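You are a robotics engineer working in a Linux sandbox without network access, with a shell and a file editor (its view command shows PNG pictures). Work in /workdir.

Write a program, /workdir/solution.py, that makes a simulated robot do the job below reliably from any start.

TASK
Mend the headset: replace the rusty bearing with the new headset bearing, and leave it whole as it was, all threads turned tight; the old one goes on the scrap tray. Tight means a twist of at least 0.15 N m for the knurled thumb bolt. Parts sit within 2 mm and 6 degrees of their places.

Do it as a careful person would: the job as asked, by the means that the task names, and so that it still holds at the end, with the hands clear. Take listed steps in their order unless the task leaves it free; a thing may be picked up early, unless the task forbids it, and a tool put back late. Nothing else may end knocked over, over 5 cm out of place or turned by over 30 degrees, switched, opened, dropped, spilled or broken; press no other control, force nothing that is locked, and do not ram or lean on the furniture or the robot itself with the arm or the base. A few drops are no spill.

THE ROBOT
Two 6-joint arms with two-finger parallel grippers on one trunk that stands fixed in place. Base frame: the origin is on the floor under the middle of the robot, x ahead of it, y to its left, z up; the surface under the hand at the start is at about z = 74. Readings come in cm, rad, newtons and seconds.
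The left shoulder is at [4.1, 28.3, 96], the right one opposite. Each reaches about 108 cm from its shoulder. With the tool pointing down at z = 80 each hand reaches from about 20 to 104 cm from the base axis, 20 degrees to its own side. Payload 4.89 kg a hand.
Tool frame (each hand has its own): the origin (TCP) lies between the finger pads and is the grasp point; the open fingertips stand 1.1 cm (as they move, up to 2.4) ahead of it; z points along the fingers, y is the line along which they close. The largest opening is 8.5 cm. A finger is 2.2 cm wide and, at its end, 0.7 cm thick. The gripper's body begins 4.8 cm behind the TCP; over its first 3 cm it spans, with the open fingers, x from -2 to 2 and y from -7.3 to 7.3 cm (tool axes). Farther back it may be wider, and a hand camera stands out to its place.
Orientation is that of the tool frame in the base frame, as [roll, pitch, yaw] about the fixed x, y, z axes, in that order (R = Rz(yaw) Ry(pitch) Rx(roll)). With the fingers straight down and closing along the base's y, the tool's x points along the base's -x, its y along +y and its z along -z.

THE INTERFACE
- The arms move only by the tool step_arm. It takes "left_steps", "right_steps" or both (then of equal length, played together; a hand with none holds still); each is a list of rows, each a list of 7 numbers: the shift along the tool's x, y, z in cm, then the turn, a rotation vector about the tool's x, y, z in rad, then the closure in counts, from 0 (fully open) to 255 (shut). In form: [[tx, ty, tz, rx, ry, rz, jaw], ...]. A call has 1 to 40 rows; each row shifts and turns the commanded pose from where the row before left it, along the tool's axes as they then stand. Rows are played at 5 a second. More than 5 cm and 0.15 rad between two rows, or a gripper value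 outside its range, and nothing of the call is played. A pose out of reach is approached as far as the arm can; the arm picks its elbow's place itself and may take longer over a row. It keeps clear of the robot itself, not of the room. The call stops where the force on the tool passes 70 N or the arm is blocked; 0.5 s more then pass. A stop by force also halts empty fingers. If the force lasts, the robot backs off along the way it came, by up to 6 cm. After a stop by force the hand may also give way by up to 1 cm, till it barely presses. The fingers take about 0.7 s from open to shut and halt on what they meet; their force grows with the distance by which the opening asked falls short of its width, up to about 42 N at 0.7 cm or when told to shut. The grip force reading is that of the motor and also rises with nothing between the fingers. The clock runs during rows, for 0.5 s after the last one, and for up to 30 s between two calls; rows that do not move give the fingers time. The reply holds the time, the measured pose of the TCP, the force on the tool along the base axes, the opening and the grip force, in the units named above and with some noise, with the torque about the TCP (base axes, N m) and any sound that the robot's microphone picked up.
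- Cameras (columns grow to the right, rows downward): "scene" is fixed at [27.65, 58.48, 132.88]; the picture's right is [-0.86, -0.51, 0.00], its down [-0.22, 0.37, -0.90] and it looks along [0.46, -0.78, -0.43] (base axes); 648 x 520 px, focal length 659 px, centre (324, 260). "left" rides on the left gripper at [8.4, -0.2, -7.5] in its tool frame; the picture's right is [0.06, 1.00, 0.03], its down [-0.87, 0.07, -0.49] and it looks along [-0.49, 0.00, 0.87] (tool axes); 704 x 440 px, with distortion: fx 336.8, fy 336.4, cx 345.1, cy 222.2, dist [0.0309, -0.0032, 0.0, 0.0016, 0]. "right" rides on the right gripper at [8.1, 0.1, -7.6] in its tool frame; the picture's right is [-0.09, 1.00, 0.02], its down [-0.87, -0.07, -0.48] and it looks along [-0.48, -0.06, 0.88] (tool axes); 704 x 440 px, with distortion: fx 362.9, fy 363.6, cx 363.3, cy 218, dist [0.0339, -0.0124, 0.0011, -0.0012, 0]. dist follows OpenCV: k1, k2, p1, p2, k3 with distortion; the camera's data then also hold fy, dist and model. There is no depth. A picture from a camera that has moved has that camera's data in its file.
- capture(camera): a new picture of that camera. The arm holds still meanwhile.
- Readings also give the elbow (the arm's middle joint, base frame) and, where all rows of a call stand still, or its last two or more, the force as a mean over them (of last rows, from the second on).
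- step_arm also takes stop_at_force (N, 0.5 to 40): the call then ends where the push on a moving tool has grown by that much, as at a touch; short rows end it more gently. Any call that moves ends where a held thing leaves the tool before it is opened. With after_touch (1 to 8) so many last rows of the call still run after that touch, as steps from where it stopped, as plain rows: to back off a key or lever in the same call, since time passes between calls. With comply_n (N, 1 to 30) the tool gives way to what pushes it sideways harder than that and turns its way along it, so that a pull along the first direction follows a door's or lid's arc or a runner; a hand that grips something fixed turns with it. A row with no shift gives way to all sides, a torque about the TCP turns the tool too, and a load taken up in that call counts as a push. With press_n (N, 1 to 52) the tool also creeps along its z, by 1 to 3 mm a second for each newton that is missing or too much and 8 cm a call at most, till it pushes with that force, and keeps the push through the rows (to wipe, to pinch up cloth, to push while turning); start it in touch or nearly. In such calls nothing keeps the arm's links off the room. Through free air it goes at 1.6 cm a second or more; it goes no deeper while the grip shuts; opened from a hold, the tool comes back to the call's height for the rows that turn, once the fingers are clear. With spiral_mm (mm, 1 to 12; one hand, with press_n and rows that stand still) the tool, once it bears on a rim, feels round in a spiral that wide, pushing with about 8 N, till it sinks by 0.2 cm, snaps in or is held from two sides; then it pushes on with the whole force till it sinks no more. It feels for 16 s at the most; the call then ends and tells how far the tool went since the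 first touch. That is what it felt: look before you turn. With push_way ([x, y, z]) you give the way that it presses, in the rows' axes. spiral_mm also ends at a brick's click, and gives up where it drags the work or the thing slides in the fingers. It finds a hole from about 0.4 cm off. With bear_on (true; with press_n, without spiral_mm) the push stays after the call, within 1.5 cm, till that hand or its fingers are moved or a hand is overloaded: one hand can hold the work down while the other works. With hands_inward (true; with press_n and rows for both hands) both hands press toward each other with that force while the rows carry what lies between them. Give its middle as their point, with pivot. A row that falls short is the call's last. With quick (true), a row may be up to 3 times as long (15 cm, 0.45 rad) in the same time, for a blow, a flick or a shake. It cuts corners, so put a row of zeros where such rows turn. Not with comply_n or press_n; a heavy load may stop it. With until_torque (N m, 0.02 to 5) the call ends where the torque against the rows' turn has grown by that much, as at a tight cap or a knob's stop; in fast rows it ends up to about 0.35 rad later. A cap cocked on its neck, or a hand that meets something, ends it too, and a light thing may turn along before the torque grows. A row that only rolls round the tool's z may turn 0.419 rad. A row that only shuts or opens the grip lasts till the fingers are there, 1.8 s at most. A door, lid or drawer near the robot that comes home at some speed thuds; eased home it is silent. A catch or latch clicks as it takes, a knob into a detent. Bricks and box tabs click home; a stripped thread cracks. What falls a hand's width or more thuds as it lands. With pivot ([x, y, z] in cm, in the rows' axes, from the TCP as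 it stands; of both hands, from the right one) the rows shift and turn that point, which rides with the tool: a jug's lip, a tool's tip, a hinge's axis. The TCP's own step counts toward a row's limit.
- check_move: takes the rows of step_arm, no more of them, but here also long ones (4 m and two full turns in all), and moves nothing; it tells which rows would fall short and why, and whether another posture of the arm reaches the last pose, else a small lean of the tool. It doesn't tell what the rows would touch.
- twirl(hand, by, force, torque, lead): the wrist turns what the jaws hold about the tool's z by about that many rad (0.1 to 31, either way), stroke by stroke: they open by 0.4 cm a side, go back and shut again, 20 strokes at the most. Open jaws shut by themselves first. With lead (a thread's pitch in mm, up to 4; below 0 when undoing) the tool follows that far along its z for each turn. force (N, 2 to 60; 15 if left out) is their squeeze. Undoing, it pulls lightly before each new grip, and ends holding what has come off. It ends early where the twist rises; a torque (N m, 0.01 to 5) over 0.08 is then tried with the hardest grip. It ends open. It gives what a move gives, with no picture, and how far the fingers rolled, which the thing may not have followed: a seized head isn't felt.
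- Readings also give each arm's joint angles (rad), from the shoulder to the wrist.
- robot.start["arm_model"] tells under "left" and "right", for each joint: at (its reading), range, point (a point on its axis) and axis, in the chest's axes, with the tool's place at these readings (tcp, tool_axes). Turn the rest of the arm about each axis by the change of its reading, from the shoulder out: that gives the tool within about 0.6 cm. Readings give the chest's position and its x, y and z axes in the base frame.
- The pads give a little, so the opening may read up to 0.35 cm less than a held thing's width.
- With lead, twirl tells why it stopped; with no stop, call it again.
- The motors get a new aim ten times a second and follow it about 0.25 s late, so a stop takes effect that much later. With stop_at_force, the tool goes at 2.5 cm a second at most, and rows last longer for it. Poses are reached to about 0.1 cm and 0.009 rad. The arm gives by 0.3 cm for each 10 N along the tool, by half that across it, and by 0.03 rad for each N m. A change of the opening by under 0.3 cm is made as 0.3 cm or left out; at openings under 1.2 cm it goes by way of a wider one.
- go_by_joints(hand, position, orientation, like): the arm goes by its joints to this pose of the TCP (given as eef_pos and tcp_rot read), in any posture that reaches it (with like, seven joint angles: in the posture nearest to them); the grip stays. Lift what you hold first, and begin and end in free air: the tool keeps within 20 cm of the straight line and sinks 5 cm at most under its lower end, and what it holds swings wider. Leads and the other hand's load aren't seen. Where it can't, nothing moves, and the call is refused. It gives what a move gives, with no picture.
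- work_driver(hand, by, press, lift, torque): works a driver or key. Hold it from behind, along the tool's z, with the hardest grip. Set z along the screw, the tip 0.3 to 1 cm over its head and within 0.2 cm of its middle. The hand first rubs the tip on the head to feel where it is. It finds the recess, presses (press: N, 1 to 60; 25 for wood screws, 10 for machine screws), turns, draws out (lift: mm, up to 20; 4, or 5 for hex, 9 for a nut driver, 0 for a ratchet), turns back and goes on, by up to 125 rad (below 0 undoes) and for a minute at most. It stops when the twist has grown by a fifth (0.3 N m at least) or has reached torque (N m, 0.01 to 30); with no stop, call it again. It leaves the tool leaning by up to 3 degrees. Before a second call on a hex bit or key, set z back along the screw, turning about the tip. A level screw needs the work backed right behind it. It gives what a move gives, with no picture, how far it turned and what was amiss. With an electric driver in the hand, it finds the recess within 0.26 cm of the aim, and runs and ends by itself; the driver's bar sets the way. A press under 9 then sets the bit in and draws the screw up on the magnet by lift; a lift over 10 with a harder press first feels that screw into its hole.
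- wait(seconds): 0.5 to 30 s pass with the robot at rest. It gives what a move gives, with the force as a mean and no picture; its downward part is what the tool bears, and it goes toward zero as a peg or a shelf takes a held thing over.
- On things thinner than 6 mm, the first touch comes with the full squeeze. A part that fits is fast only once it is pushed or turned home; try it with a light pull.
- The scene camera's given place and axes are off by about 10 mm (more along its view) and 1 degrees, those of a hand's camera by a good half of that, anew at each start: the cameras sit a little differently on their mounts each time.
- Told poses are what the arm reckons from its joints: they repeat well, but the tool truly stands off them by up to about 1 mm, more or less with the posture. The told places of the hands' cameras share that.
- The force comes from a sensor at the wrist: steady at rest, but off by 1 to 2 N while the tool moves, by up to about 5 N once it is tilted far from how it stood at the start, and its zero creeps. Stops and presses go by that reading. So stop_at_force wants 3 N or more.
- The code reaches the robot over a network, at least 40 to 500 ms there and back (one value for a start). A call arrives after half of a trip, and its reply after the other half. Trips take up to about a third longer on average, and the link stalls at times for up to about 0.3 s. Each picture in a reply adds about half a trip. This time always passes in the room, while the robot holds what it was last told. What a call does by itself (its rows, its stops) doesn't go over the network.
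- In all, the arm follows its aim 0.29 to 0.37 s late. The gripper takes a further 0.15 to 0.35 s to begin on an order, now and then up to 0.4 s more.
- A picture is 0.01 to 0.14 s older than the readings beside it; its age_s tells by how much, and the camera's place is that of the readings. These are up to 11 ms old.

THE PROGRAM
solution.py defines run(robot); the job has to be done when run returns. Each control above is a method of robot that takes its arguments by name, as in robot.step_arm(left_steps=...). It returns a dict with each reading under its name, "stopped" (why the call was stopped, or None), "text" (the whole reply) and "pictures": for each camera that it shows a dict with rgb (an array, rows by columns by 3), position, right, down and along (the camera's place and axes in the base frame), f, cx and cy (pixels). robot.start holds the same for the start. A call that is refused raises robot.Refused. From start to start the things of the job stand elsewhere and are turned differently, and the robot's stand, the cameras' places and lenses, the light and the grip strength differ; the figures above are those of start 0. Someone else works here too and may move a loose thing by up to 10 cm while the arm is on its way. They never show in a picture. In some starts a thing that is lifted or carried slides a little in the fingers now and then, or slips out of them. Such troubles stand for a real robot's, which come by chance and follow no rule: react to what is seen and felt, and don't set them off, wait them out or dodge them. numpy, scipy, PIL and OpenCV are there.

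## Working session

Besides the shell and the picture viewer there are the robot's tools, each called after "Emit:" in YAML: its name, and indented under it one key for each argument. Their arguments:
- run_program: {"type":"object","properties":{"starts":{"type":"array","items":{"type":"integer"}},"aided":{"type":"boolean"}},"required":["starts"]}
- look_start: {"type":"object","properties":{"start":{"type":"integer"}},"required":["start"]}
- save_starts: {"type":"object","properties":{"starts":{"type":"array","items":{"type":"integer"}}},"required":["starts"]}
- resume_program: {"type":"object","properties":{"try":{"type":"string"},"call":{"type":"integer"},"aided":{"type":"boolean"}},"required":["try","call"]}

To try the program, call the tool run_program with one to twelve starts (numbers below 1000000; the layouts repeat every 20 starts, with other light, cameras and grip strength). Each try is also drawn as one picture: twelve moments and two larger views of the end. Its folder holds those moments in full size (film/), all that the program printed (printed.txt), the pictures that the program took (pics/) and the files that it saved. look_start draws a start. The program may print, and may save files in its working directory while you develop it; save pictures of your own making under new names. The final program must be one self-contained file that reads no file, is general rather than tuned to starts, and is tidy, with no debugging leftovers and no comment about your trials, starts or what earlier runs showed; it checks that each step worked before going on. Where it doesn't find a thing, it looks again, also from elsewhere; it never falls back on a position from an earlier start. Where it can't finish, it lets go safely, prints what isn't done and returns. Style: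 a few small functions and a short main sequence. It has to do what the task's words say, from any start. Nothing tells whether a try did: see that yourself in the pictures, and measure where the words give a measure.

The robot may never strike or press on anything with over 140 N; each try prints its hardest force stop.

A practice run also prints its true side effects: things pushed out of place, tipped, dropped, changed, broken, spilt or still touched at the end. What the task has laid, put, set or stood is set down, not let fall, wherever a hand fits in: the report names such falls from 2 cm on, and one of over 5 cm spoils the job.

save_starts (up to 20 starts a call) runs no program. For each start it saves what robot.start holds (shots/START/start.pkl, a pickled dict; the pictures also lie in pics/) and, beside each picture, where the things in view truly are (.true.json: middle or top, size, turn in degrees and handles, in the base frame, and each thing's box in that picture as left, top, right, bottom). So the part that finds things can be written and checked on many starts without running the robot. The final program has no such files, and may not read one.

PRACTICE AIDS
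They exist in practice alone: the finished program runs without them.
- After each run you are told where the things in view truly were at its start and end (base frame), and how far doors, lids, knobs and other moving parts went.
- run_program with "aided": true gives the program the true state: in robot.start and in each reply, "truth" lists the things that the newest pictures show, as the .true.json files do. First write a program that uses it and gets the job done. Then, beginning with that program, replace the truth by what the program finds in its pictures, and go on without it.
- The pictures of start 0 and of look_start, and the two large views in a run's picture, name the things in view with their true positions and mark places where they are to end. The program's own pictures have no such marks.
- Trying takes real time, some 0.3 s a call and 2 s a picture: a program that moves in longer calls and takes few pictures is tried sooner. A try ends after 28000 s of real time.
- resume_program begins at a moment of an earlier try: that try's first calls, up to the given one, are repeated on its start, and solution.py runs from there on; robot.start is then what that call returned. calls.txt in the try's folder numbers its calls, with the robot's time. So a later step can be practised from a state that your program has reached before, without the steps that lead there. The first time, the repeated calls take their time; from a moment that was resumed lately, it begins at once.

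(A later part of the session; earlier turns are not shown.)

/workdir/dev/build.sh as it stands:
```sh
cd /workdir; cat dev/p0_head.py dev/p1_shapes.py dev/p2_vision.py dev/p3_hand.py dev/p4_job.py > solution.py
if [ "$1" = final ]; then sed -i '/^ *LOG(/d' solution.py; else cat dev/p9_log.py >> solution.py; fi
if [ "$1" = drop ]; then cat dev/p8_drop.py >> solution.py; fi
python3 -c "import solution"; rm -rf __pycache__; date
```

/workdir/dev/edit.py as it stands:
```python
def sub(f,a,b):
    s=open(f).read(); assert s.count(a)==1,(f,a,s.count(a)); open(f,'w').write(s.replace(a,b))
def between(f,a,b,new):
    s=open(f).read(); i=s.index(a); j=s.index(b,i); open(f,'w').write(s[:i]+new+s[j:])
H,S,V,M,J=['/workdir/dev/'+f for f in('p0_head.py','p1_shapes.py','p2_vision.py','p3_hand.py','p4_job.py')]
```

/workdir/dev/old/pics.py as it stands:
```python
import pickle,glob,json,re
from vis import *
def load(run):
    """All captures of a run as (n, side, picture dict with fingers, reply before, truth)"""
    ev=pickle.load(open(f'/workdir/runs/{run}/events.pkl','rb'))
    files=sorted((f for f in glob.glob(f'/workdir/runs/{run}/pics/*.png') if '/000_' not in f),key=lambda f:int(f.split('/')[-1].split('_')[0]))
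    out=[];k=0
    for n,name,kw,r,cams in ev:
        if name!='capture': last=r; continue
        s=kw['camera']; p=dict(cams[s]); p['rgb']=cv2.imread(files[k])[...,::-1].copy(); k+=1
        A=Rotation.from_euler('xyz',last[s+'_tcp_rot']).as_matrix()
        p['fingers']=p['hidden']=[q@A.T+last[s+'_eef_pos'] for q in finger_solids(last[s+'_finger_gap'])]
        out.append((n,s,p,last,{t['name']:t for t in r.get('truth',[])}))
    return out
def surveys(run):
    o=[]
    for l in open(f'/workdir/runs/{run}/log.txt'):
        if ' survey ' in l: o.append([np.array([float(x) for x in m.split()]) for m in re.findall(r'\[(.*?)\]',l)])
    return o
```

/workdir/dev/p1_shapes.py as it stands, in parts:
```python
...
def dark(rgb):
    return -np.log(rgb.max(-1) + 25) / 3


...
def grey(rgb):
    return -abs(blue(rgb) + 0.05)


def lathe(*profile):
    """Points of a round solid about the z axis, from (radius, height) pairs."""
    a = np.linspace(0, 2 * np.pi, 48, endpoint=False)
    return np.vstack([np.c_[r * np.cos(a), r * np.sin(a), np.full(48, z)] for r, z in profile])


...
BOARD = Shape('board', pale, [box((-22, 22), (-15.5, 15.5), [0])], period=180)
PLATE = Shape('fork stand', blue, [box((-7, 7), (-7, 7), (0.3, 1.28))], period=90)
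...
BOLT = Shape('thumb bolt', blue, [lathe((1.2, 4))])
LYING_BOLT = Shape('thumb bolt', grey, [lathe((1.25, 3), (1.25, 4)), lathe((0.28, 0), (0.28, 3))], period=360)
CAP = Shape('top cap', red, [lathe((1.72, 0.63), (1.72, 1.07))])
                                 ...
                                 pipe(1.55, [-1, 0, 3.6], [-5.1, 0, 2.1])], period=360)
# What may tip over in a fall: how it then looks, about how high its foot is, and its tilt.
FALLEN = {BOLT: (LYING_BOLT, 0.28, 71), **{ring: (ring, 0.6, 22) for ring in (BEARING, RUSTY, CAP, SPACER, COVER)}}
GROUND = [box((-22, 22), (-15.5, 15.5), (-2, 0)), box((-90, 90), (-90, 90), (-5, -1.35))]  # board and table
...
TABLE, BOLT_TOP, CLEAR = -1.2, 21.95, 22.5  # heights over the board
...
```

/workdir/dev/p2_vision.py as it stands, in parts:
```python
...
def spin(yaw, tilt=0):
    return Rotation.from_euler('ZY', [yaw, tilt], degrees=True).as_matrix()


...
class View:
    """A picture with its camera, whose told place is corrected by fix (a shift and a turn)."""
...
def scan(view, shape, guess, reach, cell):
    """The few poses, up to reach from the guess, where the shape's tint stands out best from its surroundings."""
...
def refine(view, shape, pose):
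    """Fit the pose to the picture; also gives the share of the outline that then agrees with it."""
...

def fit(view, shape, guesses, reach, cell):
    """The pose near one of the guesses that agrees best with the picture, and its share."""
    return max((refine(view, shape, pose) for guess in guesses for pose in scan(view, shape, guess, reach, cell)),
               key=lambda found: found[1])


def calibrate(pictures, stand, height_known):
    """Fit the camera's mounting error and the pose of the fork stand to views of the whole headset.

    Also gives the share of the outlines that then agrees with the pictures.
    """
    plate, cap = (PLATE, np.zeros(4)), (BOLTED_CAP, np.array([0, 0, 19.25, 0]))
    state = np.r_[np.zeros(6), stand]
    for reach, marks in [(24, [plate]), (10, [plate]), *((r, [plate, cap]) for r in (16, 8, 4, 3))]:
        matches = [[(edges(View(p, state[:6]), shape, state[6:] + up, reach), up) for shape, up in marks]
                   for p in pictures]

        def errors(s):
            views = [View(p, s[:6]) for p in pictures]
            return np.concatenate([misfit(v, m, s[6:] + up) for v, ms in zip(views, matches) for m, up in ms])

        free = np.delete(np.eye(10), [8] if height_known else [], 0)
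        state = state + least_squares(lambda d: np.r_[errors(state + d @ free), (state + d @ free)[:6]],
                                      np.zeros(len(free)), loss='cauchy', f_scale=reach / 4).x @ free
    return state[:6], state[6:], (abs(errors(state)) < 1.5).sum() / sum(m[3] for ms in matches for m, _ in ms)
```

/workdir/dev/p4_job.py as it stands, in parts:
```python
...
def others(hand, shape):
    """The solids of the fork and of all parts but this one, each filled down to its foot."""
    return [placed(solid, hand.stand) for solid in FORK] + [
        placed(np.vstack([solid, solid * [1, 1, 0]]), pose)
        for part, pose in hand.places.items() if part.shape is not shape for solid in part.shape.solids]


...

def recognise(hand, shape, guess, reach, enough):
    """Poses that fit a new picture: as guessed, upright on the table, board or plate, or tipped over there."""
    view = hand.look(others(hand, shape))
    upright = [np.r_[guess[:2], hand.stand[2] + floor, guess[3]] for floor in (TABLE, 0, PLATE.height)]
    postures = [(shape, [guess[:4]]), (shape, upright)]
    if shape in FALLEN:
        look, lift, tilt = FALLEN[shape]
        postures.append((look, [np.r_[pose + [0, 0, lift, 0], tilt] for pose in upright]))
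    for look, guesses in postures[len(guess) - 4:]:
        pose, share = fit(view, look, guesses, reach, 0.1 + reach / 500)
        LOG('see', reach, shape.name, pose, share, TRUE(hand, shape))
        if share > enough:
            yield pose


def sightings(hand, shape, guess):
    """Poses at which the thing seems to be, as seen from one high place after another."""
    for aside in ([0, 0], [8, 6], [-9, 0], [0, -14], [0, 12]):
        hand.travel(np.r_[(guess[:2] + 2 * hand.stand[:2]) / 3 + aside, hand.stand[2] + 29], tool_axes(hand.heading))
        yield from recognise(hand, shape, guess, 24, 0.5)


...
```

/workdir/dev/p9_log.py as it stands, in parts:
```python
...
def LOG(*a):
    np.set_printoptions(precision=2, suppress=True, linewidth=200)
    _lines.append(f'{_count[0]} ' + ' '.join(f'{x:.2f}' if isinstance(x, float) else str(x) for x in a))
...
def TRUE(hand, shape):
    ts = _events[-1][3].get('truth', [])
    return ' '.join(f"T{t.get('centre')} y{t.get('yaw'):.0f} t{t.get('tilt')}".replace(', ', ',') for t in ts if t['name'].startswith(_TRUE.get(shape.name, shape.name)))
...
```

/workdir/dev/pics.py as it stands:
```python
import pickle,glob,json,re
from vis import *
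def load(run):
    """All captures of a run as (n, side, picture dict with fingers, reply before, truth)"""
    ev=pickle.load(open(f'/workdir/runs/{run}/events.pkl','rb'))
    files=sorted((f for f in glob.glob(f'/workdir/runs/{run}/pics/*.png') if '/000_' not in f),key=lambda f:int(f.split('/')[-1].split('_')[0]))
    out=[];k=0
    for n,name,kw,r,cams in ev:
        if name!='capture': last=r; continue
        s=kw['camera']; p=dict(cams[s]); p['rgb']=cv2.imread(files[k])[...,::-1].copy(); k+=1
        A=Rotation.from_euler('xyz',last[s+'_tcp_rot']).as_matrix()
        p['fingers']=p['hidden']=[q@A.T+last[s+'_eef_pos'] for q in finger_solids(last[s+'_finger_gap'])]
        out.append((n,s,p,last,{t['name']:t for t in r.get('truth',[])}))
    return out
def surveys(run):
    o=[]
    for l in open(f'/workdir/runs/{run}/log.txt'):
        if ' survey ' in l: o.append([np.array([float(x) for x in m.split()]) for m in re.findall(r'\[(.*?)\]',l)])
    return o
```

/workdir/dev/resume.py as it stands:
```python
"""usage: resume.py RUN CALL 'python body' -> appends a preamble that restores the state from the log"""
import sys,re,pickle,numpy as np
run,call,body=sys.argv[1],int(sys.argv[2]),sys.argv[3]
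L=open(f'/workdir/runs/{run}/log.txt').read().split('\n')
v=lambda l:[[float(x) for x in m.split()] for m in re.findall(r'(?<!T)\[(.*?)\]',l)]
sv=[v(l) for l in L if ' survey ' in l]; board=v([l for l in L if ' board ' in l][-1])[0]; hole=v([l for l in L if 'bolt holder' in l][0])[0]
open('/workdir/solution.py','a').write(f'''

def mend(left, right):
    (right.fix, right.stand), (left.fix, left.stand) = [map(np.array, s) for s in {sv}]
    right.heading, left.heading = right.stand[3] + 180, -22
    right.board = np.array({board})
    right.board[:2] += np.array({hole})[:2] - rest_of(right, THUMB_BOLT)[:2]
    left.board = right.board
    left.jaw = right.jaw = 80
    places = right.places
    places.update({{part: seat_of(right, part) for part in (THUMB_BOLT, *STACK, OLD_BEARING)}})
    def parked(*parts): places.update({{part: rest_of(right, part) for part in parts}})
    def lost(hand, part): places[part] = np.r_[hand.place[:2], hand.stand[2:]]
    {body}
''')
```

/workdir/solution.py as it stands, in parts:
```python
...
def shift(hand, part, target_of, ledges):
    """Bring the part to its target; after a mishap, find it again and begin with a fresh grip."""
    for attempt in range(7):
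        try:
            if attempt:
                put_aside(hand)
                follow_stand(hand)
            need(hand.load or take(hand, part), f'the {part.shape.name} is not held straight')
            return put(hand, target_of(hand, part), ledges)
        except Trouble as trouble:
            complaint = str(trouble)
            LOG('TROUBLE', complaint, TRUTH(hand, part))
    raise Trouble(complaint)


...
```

View /workdir/tmp/a.jpg

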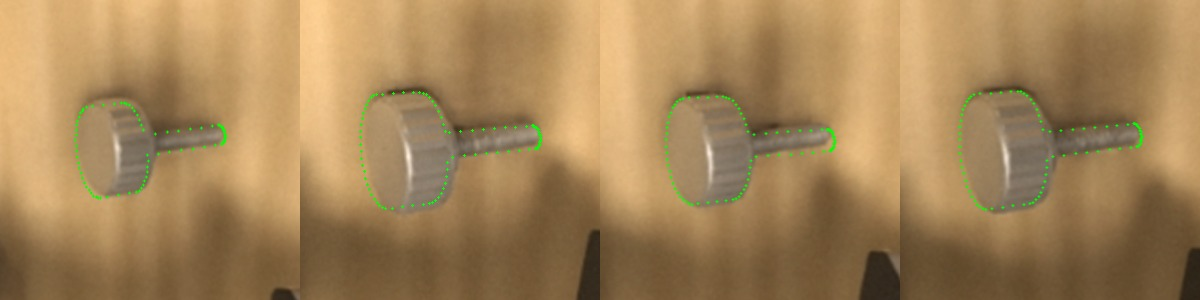

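```bash
cd /workdir/dev && python3 - <<'E'
from edit import *
sub(S,"[lathe((1.25, 3), (1.25, 4)), lathe((0.28, 0), (0.28, 3))], period=360)","[lathe((1.15, 2.8), (1.25, 2.9), (1.25, 3.9), (1.15, 4)),\n                                        lathe((0.27, 0.05), (0.28, 3))], period=360)")
between(V,"def fit(","def calibrate",'''def fit(view, shape, guesses, reach, cell, possible=lambda pose: True):
    """The possible pose near one of the guesses that agrees best with the picture, and its share."""
    fits = [refine(view, shape, pose) for guess in guesses for pose in scan(view, shape, guess, reach, cell)]
    return max(((pose, share * possible(pose)) for pose, share in fits), key=lambda found: found[1])


''')
between(J,"def recognise(","def sightings",'''def altitude(hand, pose):
    """The height of a pose over the plate, the board or the table, whichever is under it."""
    for shape, base in ((PLATE, hand.stand), (BOARD, hand.board)):
        if (abs((pose[:3] - base[:3]) @ spin(base[3])) < shape.solids[0].max(0))[:2].all():
            return pose[2] - hand.stand[2] - shape.height
    return pose[2] - hand.stand[2] - TABLE


def recognise(hand, shape, guess, reach, enough):
    """Poses that fit a new picture: as guessed, upright on the table, board or plate, or tipped over there."""
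    view = hand.look(others(hand, shape))
    upright = [np.r_[guess[:2], hand.stand[2] + floor, guess[3]] for floor in (TABLE, 0, PLATE.height)]
    postures = [(shape, [guess[:4]], np.inf), (shape, upright, 0.5)]
    if shape in FALLEN:
        look, lift, most, tilt = FALLEN[shape]
        postures.append((look, [np.r_[pose + [0, 0, lift, 0], tilt] for pose in upright], most))
    for look, guesses, most in postures[len(guess) - 4:]:
        pose, share = fit(view, look, guesses, reach, 0.1 + reach / 500, lambda p: -0.5 < altitude(hand, p) < most)
        LOG('see', reach, shape.name, pose, share, TRUE(hand, shape))
        if share > enough:
            yield pose


''')
sub(S,"about how high its foot is, and its tilt.\nFALLEN = {BOLT: (LYING_BOLT, 0.28, 71), **{ring: (ring, 0.6, 22) for","the usual and greatest height of its foot, and its tilt.\nFALLEN = {BOLT: (LYING_BOLT, 0.28, 0.5, 71),\n          **{ring: (ring, 0.6, 2.4, 22) for")
E
cat > t2.py <<'E'
from pics import *
import dataclasses
caps=load('014_start102'); fix,stand=surveys('012_start102')[0]
for n,s,p,last,T in caps:
    if n in (11,21,33,57):
        v=View(p,fix); o=''
        for t in (grey,lambda c:2*grey(c),lambda c:3*grey(c),lambda c:2*grey(c)+dark(c)/3):
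            pose,share=refine(v,dataclasses.replace(LYING_BOLT,tint=t),np.array([50.3,-20.5,74.98,0,71])); o+=f' | {pose[[0,1,3]]} {share:.2f}'
        print(n,o)
E
cd ..; python3 dev/t2.py
```

```text
11  | [ 50.36 -20.6   -3.22] 0.62 | [ 50.36 -20.6   -3.3 ] 0.96 | [ 50.36 -20.6   -3.3 ] 0.96 | [ 50.36 -20.61  -3.02] 0.94
21  | [ 50.37 -20.55  -4.92] 0.71 | [ 50.35 -20.57  -4.39] 0.95 | [ 50.35 -20.57  -4.39] 0.95 | [ 50.35 -20.57  -4.37] 0.95
33  | [ 50.35 -20.52  -4.73] 0.68 | [ 50.33 -20.57  -3.63] 0.93 | [ 50.33 -20.57  -3.63] 0.93 | [ 50.32 -20.59  -3.25] 0.91
57  | [ 50.35 -20.56  -3.85] 0.66 | [ 50.34 -20.58  -3.38] 0.88 | [ 50.34 -20.58  -3.38] 0.88 | [ 50.34 -20.58  -3.27] 0.88
```

```bash
cd /workdir && sed -i 's|    return -abs(blue(rgb) + 0.05)|    return -2 * abs(blue(rgb) + 0.05)|' dev/p1_shapes.py && bash dev/build.sh && sed -i 's/for attempt in range(7)/for attempt in range(3)/' solution.py && python3 dev/resume.py 012_start102 59 'lost(right, THUMB_BOLT); park(right, THUMB_BOLT); mount(right, THUMB_BOLT)'
```

```text
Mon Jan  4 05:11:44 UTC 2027
```

Emit:
resume_program:
  try: "012_start102"
  call: 59
  aided: true

```text
start 102: the program ran to its end; ended at 576 s after 128 calls; force stops 0; side effects: none; picture: runs/015_start102/film.png
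truly, at the start (base frame, cm): headset bearing middle [80.9, 5.5, 76.0], turned 95.0 degrees; head tube middle [64.5, -8.1, 84.1], turned -91.0 degrees; bearing cover middle [64.5, -9.8, 89.0], turned -91.0 degrees; headset spacer middle [64.5, -9.8, 90.1], turned -91.0 degrees; handlebar stem middle [64.5, -12.0, 92.7], turned -91.0 degrees; top cap middle [64.5, -9.8, 94.6], turned -91.0 degrees; knurled thumb bolt middle [64.5, -9.8, 94.8], turned -91.0 degrees; scrap tray middle [96.4, 9.8, 74.9], turned -161.0 degrees
truly, at the end (base frame, cm): headset bearing middle [80.9, 5.5, 76.0], turned 95.0 degrees; head tube middle [64.4, -8.1, 84.1], turned -91.0 degrees; bearing cover middle [64.4, -9.8, 89.0], turned -91.0 degrees; headset spacer middle [64.4, -9.8, 90.1], turned -91.0 degrees; handlebar stem middle [64.5, -11.9, 92.7], turned -90.0 degrees; top cap middle [64.5, -9.8, 94.6], turned -77.0 degrees; knurled thumb bolt middle [64.5, -9.8, 95.3], turned -60.0 degrees; scrap tray middle [96.4, 9.8, 74.9], turned -161.0 degrees
The headset is mended.
```

```bash
cd /workdir && sed 's/thumb bolt//' runs/015_start102/log.txt | grep -v "see.* 0\.[0-5][0-9] " | cut -c1-100 | head -40
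```

```text
7 see 24  [ 54.54 -20.85  74.7  -90.99] 0.79 T[52.2,-20.5,75.7] y-125 t71
11 see 24  [ 54.54 -20.85  74.7  -90.99] 0.79 T[52.2,-20.5,75.7] y-125 t71
16 see 24  [ 50.39 -20.41  74.98  -5.27  71.  ] 0.89 T[52.2,-20.5,75.7] y-125 t71
21 see 2.50  [ 50.36 -20.55  74.98  -4.09  71.  ] 0.94 T[52.2,-20.5,75.7] y-125 t71
29 grip  [-93. -32.] [-0.05 -0.03  0.  ]
30 hold  [2.54 0.01 4.52] 2.53
31 NEED the  is not held straight
31 TROUBLE the  is not held straight T[52.2,-20.7,77.2] y-122 t71
40 ledge  [ 0.05 -0.02  0.1 ] T[70.6,-24.0,79.8] y-60 t1
46 ledge  [0.15 0.01 0.1 ] T[70.7,-23.9,79.8] y-60 t1
51 ledge  [ 0.07  0.13 -1.05] T[70.6,-23.8,78.7] y-60 t1
53 down  0 [0.07 0.13 0.01] T[70.6,-23.8,77.3] y-60 t1
58 follow [-0.03  0.01  0.   -0.05] 0.93
62 see 2.50  [ 70.6  -24.11  75.3  -90.99] 0.92 T[70.6,-23.8,77.3] y-60 t0
67 grip  [ 0. -0.] [-0.    0.04 -0.02]
68 hold  [ 0.05 -0.01  5.  ] 2.53
72 down  0 [ 0.1  -0.19  0.02] T[70.6,-23.8,77.3] y-60 t1
79 see 2.50  [ 70.65 -24.08  75.3  -90.99] 0.94 T[70.6,-23.8,77.3] y-60 t0
84 grip  [ 0. -0.] [-0.06  0.03 -0.04]
85 hold  [ 0.   -0.02  4.97] 2.53
94 ledge  [-0.03  0.02  0.07] T[64.5,-9.6,97.2] y-61 t0
100 ledge  [0.08 0.04 0.06] T[64.6,-9.6,97.2] y-61 t0
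106 ledge  [0.02 0.11 0.06] T[64.5,-9.5,97.2] y-61 t0
112 ledge  [-0.05  0.13  0.05] T[64.5,-9.5,97.2] y-61 t0
120 ledge  [-0.11 -0.05 -0.87] T[64.4,-9.7,96.2] y-61 t1
122 down  0 [-0.06 -0.02  0.11] T[64.4,-9.8,95.4] y-60 t1
```

```bash
cd /workdir && ls dev runs && cat dev/build.sh && wc -l dev/p*.py && cat dev/p0_head.py dev/p1_shapes.py
```

```text
dev:
base.py
build.sh
cam.py
e1.py
e2.py
e3.py
e4.py
e5.py
edit.py
ev.py
old
old2
p0_head.py
p1_shapes.py
p2_vision.py
p3_hand.py
p4_job.py
p8_drop.py
p9_log.py
pics.py
resume.py
sheet.py
slides.py
sol_010.py
sol_x1.py
t1.py
t2.py
tl.py
tr.py
vis.py
x1.py

runs:
002_start0
003_start0
004_start0
005_start0
006_start21
006_start22
006_start24
006_start27
006_start30
006_start31
006_start32
006_start34
006_start35
006_start37
006_start38
006_start39
007_start40
007_start41
007_start42
007_start47
007_start50
007_start52
007_start54
007_start58
008_start0
009_start60
009_start61
009_start62
009_start63
009_start64
009_start65
009_start66
009_start67
009_start68
009_start70
010_start80
010_start81
010_start83
010_start85
010_start89
010_start91
010_start93
010_start95
010_start96
010_start97
010_start98
010_start99
011_start95
012_start100
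012_start102
012_start104
012_start106
012_start107
012_start108
012_start113
012_start115
012_start116
012_start118
013_start0
014_start102
015_start102
cd /workdir; cat dev/p0_head.py dev/p1_shapes.py dev/p2_vision.py dev/p3_hand.py dev/p4_job.py > solution.py
if [ "$1" = final ]; then sed -i '/^ *LOG(/d' solution.py; else cat dev/p9_log.py >> solution.py; fi
if [ "$1" = drop ]; then cat dev/p8_drop.py >> solution.py; fi
python3 -c "import solution"; rm -rf __pycache__; date
   18 dev/p0_head.py
  139 dev/p1_shapes.py
  166 dev/p2_vision.py
  137 dev/p3_hand.py
  411 dev/p4_job.py
   30 dev/p8_drop.py
   33 dev/p9_log.py
   19 dev/pics.py
  953 total
"""Mend the headset: strip the fork, swap the rusty bearing for the new one and build it up again.

The right hand takes the stack off and puts it back; the left hand, leaning so that the steerer
passes its palm, changes the bearing. Lengths are in cm and angles in degrees. The pose of a thing
is [x, y, z, yaw] of the middle of its foot; one that has tipped over has its tilt as a fifth number.
"""
from contextlib import suppress
from dataclasses import dataclass
from itertools import chain, product

import cv2
import numpy as np
from scipy.ndimage import map_coordinates
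from scipy.optimize import least_squares
from scipy.spatial import ConvexHull
from scipy.spatial.transform import Rotation


# ---------------------------------------------------------------- what the things look like

def red(rgb):
    return (rgb[..., 0] - rgb[..., 1]) / (rgb.sum(-1) + 30)


def teal(rgb):
    return -red(rgb)


def blue(rgb):
    return (rgb[..., 2] - rgb[..., 0]) / (rgb.sum(-1) + 30)


def gold(rgb):
    return -blue(rgb)


def pale(rgb):
    return np.log(rgb[..., 1] + 25) / 3


def dark(rgb):
    return -np.log(rgb.max(-1) + 25) / 3


def rust(rgb):
    return -abs(red(rgb) - 0.24)


def grey(rgb):
    return -2 * abs(blue(rgb) + 0.05)


def lathe(*profile):
    """Points of a round solid about the z axis, from (radius, height) pairs."""
    a = np.linspace(0, 2 * np.pi, 48, endpoint=False)
    return np.vstack([np.c_[r * np.cos(a), r * np.sin(a), np.full(48, z)] for r, z in profile])


def pipe(radius, start, end):
    way = np.subtract(end, start)
    turn = Rotation.align_vectors([way], [[0, 0, 1]])[0]
    return turn.apply(lathe((radius, 0), (radius, np.linalg.norm(way)))) + start


def box(xs, ys, zs):
    return np.array([[x, y, z] for x in xs for y in ys for z in zs], float)


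def fingertip(gap):
    """How far the fingertips stand ahead of the TCP at this opening."""
    return np.interp(gap, [0, 1.5, 2.5, 3.5, 4.7, 5.85, 7.2, 8.5], [2.43, 2.46, 2.41, 2.33, 2.18, 1.96, 1.6, 1.11])


def finger_solids(gap):
    """The pads and links of both fingers in the tool's axes, with a little to spare."""
    y, z = gap / 2 - 0.1, fingertip(gap) + 0.15
    pad = np.vstack([box((-1.25, 1.25), (y, y + 1), [z]), box((-1.25, 1.25), (y, y + 1.8), [z - 4])])
    links = np.vstack([box((-1.6, 1.6), (y, y + 3), [z - 3.6]), box((-2, 2), (y, 7.5), [-5])])
    return [solid * [1, side, 1] for solid in (pad, links) for side in (-1, 1)]


HAND_BALLS = np.array([[0, -3.3, 0.4, 1.3], [0, 3.3, 0.4, 1.3], [0, -4.6, -3.6, 2.4], [0, 4.6, -3.6, 2.4],
                       [0, 0, -7.5, 4.2], [0, 0, -14, 4.5], [0, 0, -21, 5], [9.3, 0, -8.4, 3.6]])  # x, y, z, radius


@dataclass(eq=False)
class Shape:
    """A thing as the camera sees it: convex solids of one tint, with the rims of a hole through them."""
    name: str
    tint: object
    solids: list
    rims: tuple = ()
    period: int = 0  # the turn after which it looks the same; 0 for round things
    screens: tuple = ()  # solids of other things that hide a part of it

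    @property
    def height(self):
        return max(solid[:, 2].max() for solid in self.solids)


def bore(radius, *heights):
    return tuple(lathe((radius, z)) for z in heights)


BOARD = Shape('board', pale, [box((-22, 22), (-15.5, 15.5), [0])], period=180)
PLATE = Shape('fork stand', blue, [box((-7, 7), (-7, 7), (0.3, 1.28))], period=90)
HOLDER = Shape('bolt holder', dark, [lathe((0.37, 0))])
TRAY = Shape('scrap tray', red, [box((-5.4, 5.4), (-4.4, 4.4), (0.3, 2.6))], period=180)
BEARING = Shape('new bearing', blue, [lathe((1.9, 0.7))], bore(1.65, 0.7))
RUSTY = Shape('rusty bearing', rust, [lathe((2.05, 0), (2.05, 0.7))], bore(1.48, 0.05, 0.65))
BOLT = Shape('thumb bolt', blue, [lathe((1.2, 4))])
LYING_BOLT = Shape('thumb bolt', grey, [lathe((1.15, 2.8), (1.25, 2.9), (1.25, 3.9), (1.15, 4)),
                                        lathe((0.27, 0.05), (0.28, 3))], period=360)
CAP = Shape('top cap', red, [lathe((1.72, 0.63), (1.72, 1.07))])
BOLTED_CAP = Shape('top cap', red, CAP.solids, screens=(lathe((1.4, 1.7), (1.4, 2.8)),))
SPACER = Shape('spacer', gold, [lathe((1.8, 0), (1.8, 1.2))], bore(1.48, 0.05, 1.15))
COVER = Shape('bearing cover', dark, [lathe((2.35, 0), (2.35, 0.35), (1.85, 0.9))], bore(1.48, 0.05, 0.9))
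STEM = Shape('stem', dark, [lathe((1.93, 0), (1.93, 4)), pipe(1.95, [5, -2, 2], [5, 2, 2]),
                            box((1.6, 4), (-1.25, 1.25), (0.6, 3.4)), box((-2.7, -1.6), (-0.9, 0.9), (0.4, 3.6))],
             bore(1.48, 0.05, 3.95), 360)
TUBE = Shape('head tube', teal, [lathe((2.4, 0), (2.4, 9)), pipe(1.27, [0, 0, 7.2], [-5.6, 0, 7.2]),
                                 pipe(1.55, [-1, 0, 3.6], [-5.1, 0, 2.1])], period=360)
# What may tip over in a fall: how it then looks, the usual and greatest height of its foot, and its tilt.
FALLEN = {BOLT: (LYING_BOLT, 0.28, 0.5, 71),
          **{ring: (ring, 0.6, 2.4, 22) for ring in (BEARING, RUSTY, CAP, SPACER, COVER)}}
GROUND = [box((-22, 22), (-15.5, 15.5), (-2, 0)), box((-90, 90), (-90, 90), (-5, -1.35))]  # board and table
FORK = [lathe((2.5, 1.3), (2.3, 4.6)), lathe((1.5, 4.6), (1.5, 19.6))]


@dataclass(eq=False)
class Part:
    """A thing as the hand takes it."""
    shape: Shape
    width: float  # between the fingers
    hold: float  # height of the fingertips over its foot
    seat: float  # height of its foot over the board when it is on the fork
    ledges: tuple  # heights over its seat at which it can catch on the way down
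    rest: tuple  # where it waits, in the board's axes
    rest_ledges: tuple = ()
    lean: float = 0  # of the hand that holds it
    firm: bool = True  # whether it stays straight in the grip when it is pressed on a ledge
    slack: float = 0.15  # how far over its seat it may be let go


TABLE, BOLT_TOP, CLEAR = -1.2, 21.95, 22.5  # heights over the board
LEAN = 39  # of a hand whose palm has to pass the steerer
THUMB_BOLT = Part(BOLT, 2.52, 2.6, 18.5, (1.85,), (16, 8, 0.6), (2.4,), firm=False, slack=0.5)
TOP_CAP = Part(CAP, 3.47, 0.68, 19.25, (0.35,), (17.5, -1, 0))
BAR_STEM = Part(STEM, 3.89, 1.2, 15.85, (3.75,), (2, -12, 0))
SPACER_RING = Part(SPACER, 3.6, 0.15, 14.65, (4.95,), (-6.5, -12, 0))
BEARING_COVER = Part(COVER, 4.68, 0.07, 13.75, (5.85,), (-14, -11.5, 0), firm=False)
HEAD_TUBE = Part(TUBE, 4.8, 8.05, 4.75, (14.85, 6.5, 0.6), (17.5, -10.5, 0), slack=0.48)
OLD_BEARING = Part(RUSTY, 4.08, 0.1, 4.65, (14.95,), (-17.5, 10, 0), lean=LEAN)
NEW_BEARING = Part(BEARING, 4.08, 0.1, 4.65, (14.95,), (-17.5, 10, 0), lean=LEAN)
STACK = [TOP_CAP, BAR_STEM, SPACER_RING, BEARING_COVER, HEAD_TUBE]
```

```bash
cd /workdir && cat dev/p2_vision.py
```

```text
# ---------------------------------------------------------------- seeing

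def spin(yaw, tilt=0):
    return Rotation.from_euler('ZY', [yaw, tilt], degrees=True).as_matrix()


def placed(points, pose):
    return np.asarray(points) @ spin(*pose[3:]).T + pose[:3]


class View:
    """A picture with its camera, whose told place is corrected by fix (a shift and a turn)."""

    def __init__(self, picture, fix):
        self.picture = picture
        axes = np.array([picture['right'], picture['down'], picture['along']]).T
        self.place = picture['position'] + axes @ fix[:3]
        self.axes = axes @ Rotation.from_rotvec(fix[3:], degrees=True).as_matrix()

    def project(self, points):
        p = self.picture
        q = (points - self.place) @ self.axes
        x, y = np.moveaxis(np.clip(q[..., :2] / np.maximum(q[..., 2:], 0.1), -1.5, 1.5), -1, 0)
        k1, k2, p1, p2, k3 = p.get('dist', np.zeros(5))
        r = x * x + y * y
        radial = 1 + r * (k1 + r * (k2 + r * k3))
        u = x * radial + 2 * p1 * x * y + p2 * (r + 2 * x * x)
        v = y * radial + 2 * p2 * x * y + p1 * (r + 2 * y * y)
        return np.stack([u * p['f'] + p['cx'], v * p.get('fy', p['f']) + p['cy']], -1)

    def shows(self, pixels):
        """Which pixels lie in the picture and off the solids that are known to be in the way."""
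        clear = np.ones(self.picture['rgb'].shape[:2], np.uint8)
        for solid in self.picture['hidden']:
            cv2.fillConvexPoly(clear, cv2.convexHull(self.project(solid).astype(np.int32)), 0)
        return map_coordinates(clear, [pixels[..., 1], pixels[..., 0]], order=0) > 0

    def colours(self, pixels):
        at = [pixels[..., 1], pixels[..., 0]]
        return np.stack([map_coordinates(self.picture['rgb'][..., c], at, float, 1, 'nearest')
                         for c in range(3)], -1)

    def cast(self, points, z):
        """Where the lines of sight through the points meet the level z."""
        rays = points - self.place
        return self.place[:2] + rays[:, :2] * (z - self.place[2]) / rays[:, 2:]


def scan(view, shape, guess, reach, cell):
    """The few poses, up to reach from the guess, where the shape's tint stands out best from its surroundings."""
    tipped = len(guess) > 4
    z, period = placed([0, 0, shape.height / 2], guess)[2], 360 if tipped else shape.period
    half = int((max(np.linalg.norm(s, axis=1).max() for s in shape.solids) * 1.3 + 1) / cell)
    steps = np.arange(-half - int(reach / cell), half + int(reach / cell) + 1) * cell
    x, y = np.meshgrid(guess[0] + steps, guess[1] + steps)
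    pixels = view.project(np.dstack([x, y, np.full_like(x, z)]))
    shown = view.shows(pixels).astype(float)
    tint = shape.tint(view.colours(pixels)) * shown

    def mask(points, yaw):
        flat = (view.cast(placed(points, np.r_[guess[:3], yaw, guess[4:]]), z) - guess[:2]) / cell + half
        corners = cv2.convexHull(np.round(flat * 8).astype(np.int32))
        return cv2.fillConvexPoly(np.zeros((2 * half + 1,) * 2, np.uint8), corners, 1, shift=3)

    def mean(values, area):
        total, share = (cv2.filter2D(a, -1, area / area.sum())[half:-half, half:-half] for a in (values, shown))
        return np.where(share > 0.5, total / np.maximum(share, 0.5), np.nan)

    scores, band = [], cv2.getStructuringElement(cv2.MORPH_ELLIPSE, (9, 9))
    yaws = guess[3] + np.arange(-period / 2, period / 2 + 1, 12 if tipped else 5)
    for yaw in yaws:
        body = np.max([mask(solid, yaw) for solid in shape.solids], 0)
        if shape.rims:
            body = body * (1 - np.min([mask(rim, yaw) for rim in shape.rims], 0))
        inner, outer = body - cv2.erode(body, band), cv2.dilate(body, band) - body
        around = mean(tint, outer)
        unevenness = np.sqrt(abs(mean(tint ** 2, outer) - around ** 2))
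        scores.append(np.nan_to_num(mean(tint, inner) - around - 0.7 * unevenness, nan=-1))
    scores, x, y = np.array(scores), x[half:-half, half:-half], y[half:-half, half:-half]
    for _ in range(1 + int(reach / 6)):
        turn, row, col = np.unravel_index(scores.argmax(), scores.shape)
        scores[:, np.hypot(x - x[row, col], y - y[row, col]) < 3] = -1
        yield np.r_[x[row, col], y[row, col], guess[2], yaws[turn], guess[4:]]


def outline(view, shape, pose):
    """Points of the shape that form its outline in the picture, and the outward normals there."""
    solids, rims, screens = ([ConvexHull(view.project(placed(body, pose)), qhull_options='QJ') for body in bodies]
                             for bodies in (shape.solids, shape.rims, shape.screens))
    points, normals = [], []
    for body, hull in zip([*shape.solids, *shape.rims], solids + rims):
        for (a, b), line in zip(hull.simplices, hull.equations):
            count = int(min(np.linalg.norm(hull.points[a] - hull.points[b]) / 6, 30)) + 1
            points += [body[a] + (body[b] - body[a]) * (k + 0.5) / count for k in range(count)]
            normals += [-line[:2] if hull in rims else line[:2]] * count
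    points, normals = np.array(points), np.array(normals)
    beyond = view.project(placed(points, pose)) + 2.5 * normals

    def within(hulls):
        return sum((beyond @ hull.equations[:, :2].T + hull.equations[:, 2]).max(1) < 0 for hull in hulls)

    free = (within(solids) == 0) | (within(rims) == max(len(rims), 1))
    keep = free & (within(screens) == 0) & view.shows(beyond)
    return points[keep], normals[keep]


def edges(view, shape, pose, reach):
    """Match the outline with the places, up to reach pixels across it, where the shape's tint falls off."""
    points, normals = outline(view, shape, pose)
    pixels = view.project(placed(points, pose))
    steps = np.arange(-reach - 2, reach + 2.1, 0.25)
    rgb = view.colours(pixels[:, None] + normals[:, None] * steps[:, None])
    fall = shape.tint(rgb[:, :-16]) - shape.tint(rgb[:, 16:])
    slope = np.linalg.norm(rgb[:, 4:-12] - rgb[:, 12:-4], axis=-1)
    steps = steps[8:-8]
    best = (fall * np.sqrt(slope) * (1 - 0.4 * (steps / reach) ** 2)).argmax(1)
    weight = (abs(steps - steps[best, None]) <= 1.5) * slope ** 4 + 1e-9
    shift = weight @ steps / weight.sum(1)
    clear = fall[np.arange(len(best)), best] > 0.035
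    return points[clear], normals[clear], (pixels + normals * shift[:, None])[clear], len(points)


def misfit(view, match, pose):
    points, normals, pixels, _ = match
    return ((view.project(placed(points, pose)) - pixels) * normals).sum(1)


def refine(view, shape, pose):
    """Fit the pose to the picture; also gives the share of the outline that then agrees with it."""
    free = np.eye(len(pose))[[0, 1, 3] if shape.period else [0, 1, 2, 3, 4] if len(pose) > 4 else [0, 1]]
    most = free @ [3, 3, 0.2, 30, 6][:len(pose)]
    for reach in (10, 6, 3, 3):
        match = edges(view, shape, pose, reach)
        step = least_squares(lambda d: np.r_[misfit(view, match, pose + d @ free), 0.02 * d],
                             0 * most, bounds=(-most, most), loss='cauchy', f_scale=reach / 4).x
        pose = pose + step @ free
    return pose, (abs(misfit(view, match, pose)) < 1.5).sum() / max(match[3], 30)


def fit(view, shape, guesses, reach, cell, possible=lambda pose: True):
    """The possible pose near one of the guesses that agrees best with the picture, and its share."""
    fits = [refine(view, shape, pose) for guess in guesses for pose in scan(view, shape, guess, reach, cell)]
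    return max(((pose, share * possible(pose)) for pose, share in fits), key=lambda found: found[1])


def calibrate(pictures, stand, height_known):
    """Fit the camera's mounting error and the pose of the fork stand to views of the whole headset.

    Also gives the share of the outlines that then agrees with the pictures.
    """
    plate, cap = (PLATE, np.zeros(4)), (BOLTED_CAP, np.array([0, 0, 19.25, 0]))
    state = np.r_[np.zeros(6), stand]
    for reach, marks in [(24, [plate]), (10, [plate]), *((r, [plate, cap]) for r in (16, 8, 4, 3))]:
        matches = [[(edges(View(p, state[:6]), shape, state[6:] + up, reach), up) for shape, up in marks]
                   for p in pictures]

        def errors(s):
            views = [View(p, s[:6]) for p in pictures]
            return np.concatenate([misfit(v, m, s[6:] + up) for v, ms in zip(views, matches) for m, up in ms])

        free = np.delete(np.eye(10), [8] if height_known else [], 0)
        state = state + least_squares(lambda d: np.r_[errors(state + d @ free), (state + d @ free)[:6]],
                                      np.zeros(len(free)), loss='cauchy', f_scale=reach / 4).x @ free
    return state[:6], state[6:], (abs(errors(state)) < 1.5).sum() / sum(m[3] for ms in matches for m, _ in ms)
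```

```bash
cd /workdir && cat dev/p3_hand.py
```

```text
# ---------------------------------------------------------------- moving

class Trouble(Exception):
    """A step did not work."""


def need(condition, complaint):
    if not condition:
        raise Trouble(complaint)


UP = np.array([0.0, 0.0, 1.0])


def apart(one, other):
    return np.linalg.norm(one[:2] - other[:2])


def turn_between(axes, other_axes):
    return Rotation.from_matrix(axes.T @ other_axes).as_rotvec()


def tool_axes(heading, lean=0.0):
    """Fingers down and leaning toward the heading, with the camera behind them."""
    return spin(heading, -lean) @ np.diag([-1.0, 1, -1])


class Hand:
    """One arm, with what it knows of the bench."""

    def __init__(self, robot, side, home, places):
        self.robot, self.side, self.home = robot, side, np.array(home)
        self.places = places  # the pose of each part, shared by both hands
        self.stand = self.board = None  # their poses as this arm reckons them
        self.fix, self.heading, self.jaw = np.zeros(6), 0.0, 0.0
        self.load = self.foot = self.load_axes = None  # the held part, its foot in the tool's axes, how to carry it
        self.note(robot.start)

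    def note(self, reply):
        """Read the measured pose (place, axes); the commanded one (aim, aim_axes) is taken to be the same."""
        self.reply = reply
        self.aim = self.place = np.array(reply[self.side + '_eef_pos'])
        self.aim_axes = self.axes = Rotation.from_euler('xyz', reply[self.side + '_tcp_rot']).as_matrix()
        self.gap = reply[self.side + '_finger_gap']

    def step(self, rows, **options):
        rows = [[*map(float, row), float(self.jaw)] for row in rows]
        self.note(self.robot.step_arm(**{self.side + '_steps': rows}, **options))
        if self.load and (self.gap < self.load.width - 0.3 or 'left the tool' in str(self.reply['stopped'])):
            part, foot = self.load, self.place + self.axes @ self.foot
            self.miss(part, foot, part.seat if apart(foot, self.stand) < 1 else 0, 'slipped out of the hand')

    def miss(self, part, place, height, complaint):
        """Open the fingers, and note where to seek a part that is not between them."""
        self.places[part] = np.r_[place[:2], self.stand[2] + height, self.stand[3]]
        self.set_gap(part.width + 1.4)
        raise Trouble(f'the {part.shape.name} {complaint}')

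    def move(self, place, axes=None, speed=18.0, rest=0, **stop):
        """Go there in a straight line at speed cm/s; false if the hand was stopped or fell short."""
        start, start_axes = self.aim, self.aim_axes
        axes = start_axes if axes is None else axes
        way, turn = place - start, turn_between(start_axes, axes)
        count = int(max(np.linalg.norm(way) * 5 / speed, np.linalg.norm(turn) / 0.14)) + 1
        rows = [[*Rotation.from_rotvec(-turn * i / count).apply(way @ start_axes) / count, *turn / count]
                for i in range(count)] + [[0] * 6] * rest
        for first in range(0, len(rows), 40):
            self.step(rows[first:first + 40], **stop)
            if self.reply['stopped']:
                place = start + way * ((self.place - start) @ way) / max(way @ way, 1e-9)
                break
        if np.linalg.norm(place - self.place) > 0.7 or np.abs(axes - self.axes).max() > 0.04:
            return False
        # Half of what the hand misses is put down to the aim, so that later moves make up for it.
        self.aim, self.aim_axes = (place + self.place) / 2, Rotation.from_matrix([axes, self.axes]).mean().as_matrix()
        return not self.reply['stopped']

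    def to_height(self, z, speed=8.0, **stop):
        return self.move(np.r_[self.aim[:2], z], speed=speed, **stop)

    def feel(self, z):
        """Sink slowly toward z; true if the hand or its load touched something."""
        return not self.to_height(z, 0.45, stop_at_force=4)

    def ease(self, place, axes=None):
        """Come down on a place gently, the last part in short steps for the sake of precision."""
        return all(self.move(place + height * UP, axes, 2.5, stop_at_force=6) for height in (0.4, 0.2, 0))

    def press(self, force, rows, **options):
        self.step([[0] * 6] * rows, press_n=force, push_way=(-UP @ self.aim_axes).tolist(), **options)

    def reaches(self, place, axes):
        above = np.r_[place[:2], self.stand[2] + CLEAR + 3]
        rows = np.array([[*(above - self.place) @ self.axes, *turn_between(self.axes, axes), self.jaw],
                         [*(place - above) @ axes, 0, 0, 0, self.jaw]])
        return 'fall short' not in self.robot.check_move(**{self.side + '_steps': rows.tolist()})['text']

    def travel(self, place, axes, **stop):
        """Rise clear of the headset, cross over and come down on the place."""
        hang = -(axes @ self.foot)[2] if self.load else 3
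        level = max(self.stand[2] + CLEAR + hang, min(self.aim[2], place[2]))
        need(self.aim[2] > level - 0.2 or self.to_height(level), f'the {self.side} hand cannot rise')
        wrist = self.reply[self.side + '_joint angles'][-1]
        if abs(wrist + turn_between(self.axes, axes)[2]) > 2.9:  # the wrist has to go the other way round
            self.move(self.aim, self.aim_axes @ spin(-np.degrees(wrist)))
        across = self.move(np.r_[place[:2], max(level, place[2])], axes, rest=1)
        return across and (place[2] >= level or self.move(place, axes, rest=1, **stop))

    def withdraw(self):
        need(self.travel(self.home, tool_axes(0)), f'the {self.side} hand cannot get out of the way')

    def set_gap(self, gap):
        self.load, self.jaw = None, np.interp(gap, [0, 2.52, 3.53, 4.73, 5.85, 8.5], [255, 180, 150, 115, 80, 0])
        self.move(self.aim, rest=2)

    def hold(self, part, foot, load_axes):
        """Shut the fingers on the part, whose foot is at this place."""
        self.set_gap(0)
        LOG('hold', part.shape.name, (foot - self.place) @ self.axes, self.gap)
        if not -0.3 < self.gap - part.width < 0.08:
            self.miss(part, foot, 0, 'was not gripped')
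        self.load, self.foot, self.load_axes = part, (foot - self.place) @ self.axes * [1, 0, 1], load_axes

    def let_go(self, width):
        self.set_gap(width + 1)
        self.to_height(self.aim[2] + 3)

    def look(self, hidden=()):
        picture = self.robot.capture(camera=self.side)['pictures'][self.side]
        fingers = [solid @ self.axes.T + self.place for solid in finger_solids(self.gap)]
        return View({**picture, 'hidden': [*fingers, *hidden]}, self.fix)

    def look_from(self, place, axes, hidden=()):
        self.move(np.array(place, float), axes, rest=2)
        return self.look(hidden)
```

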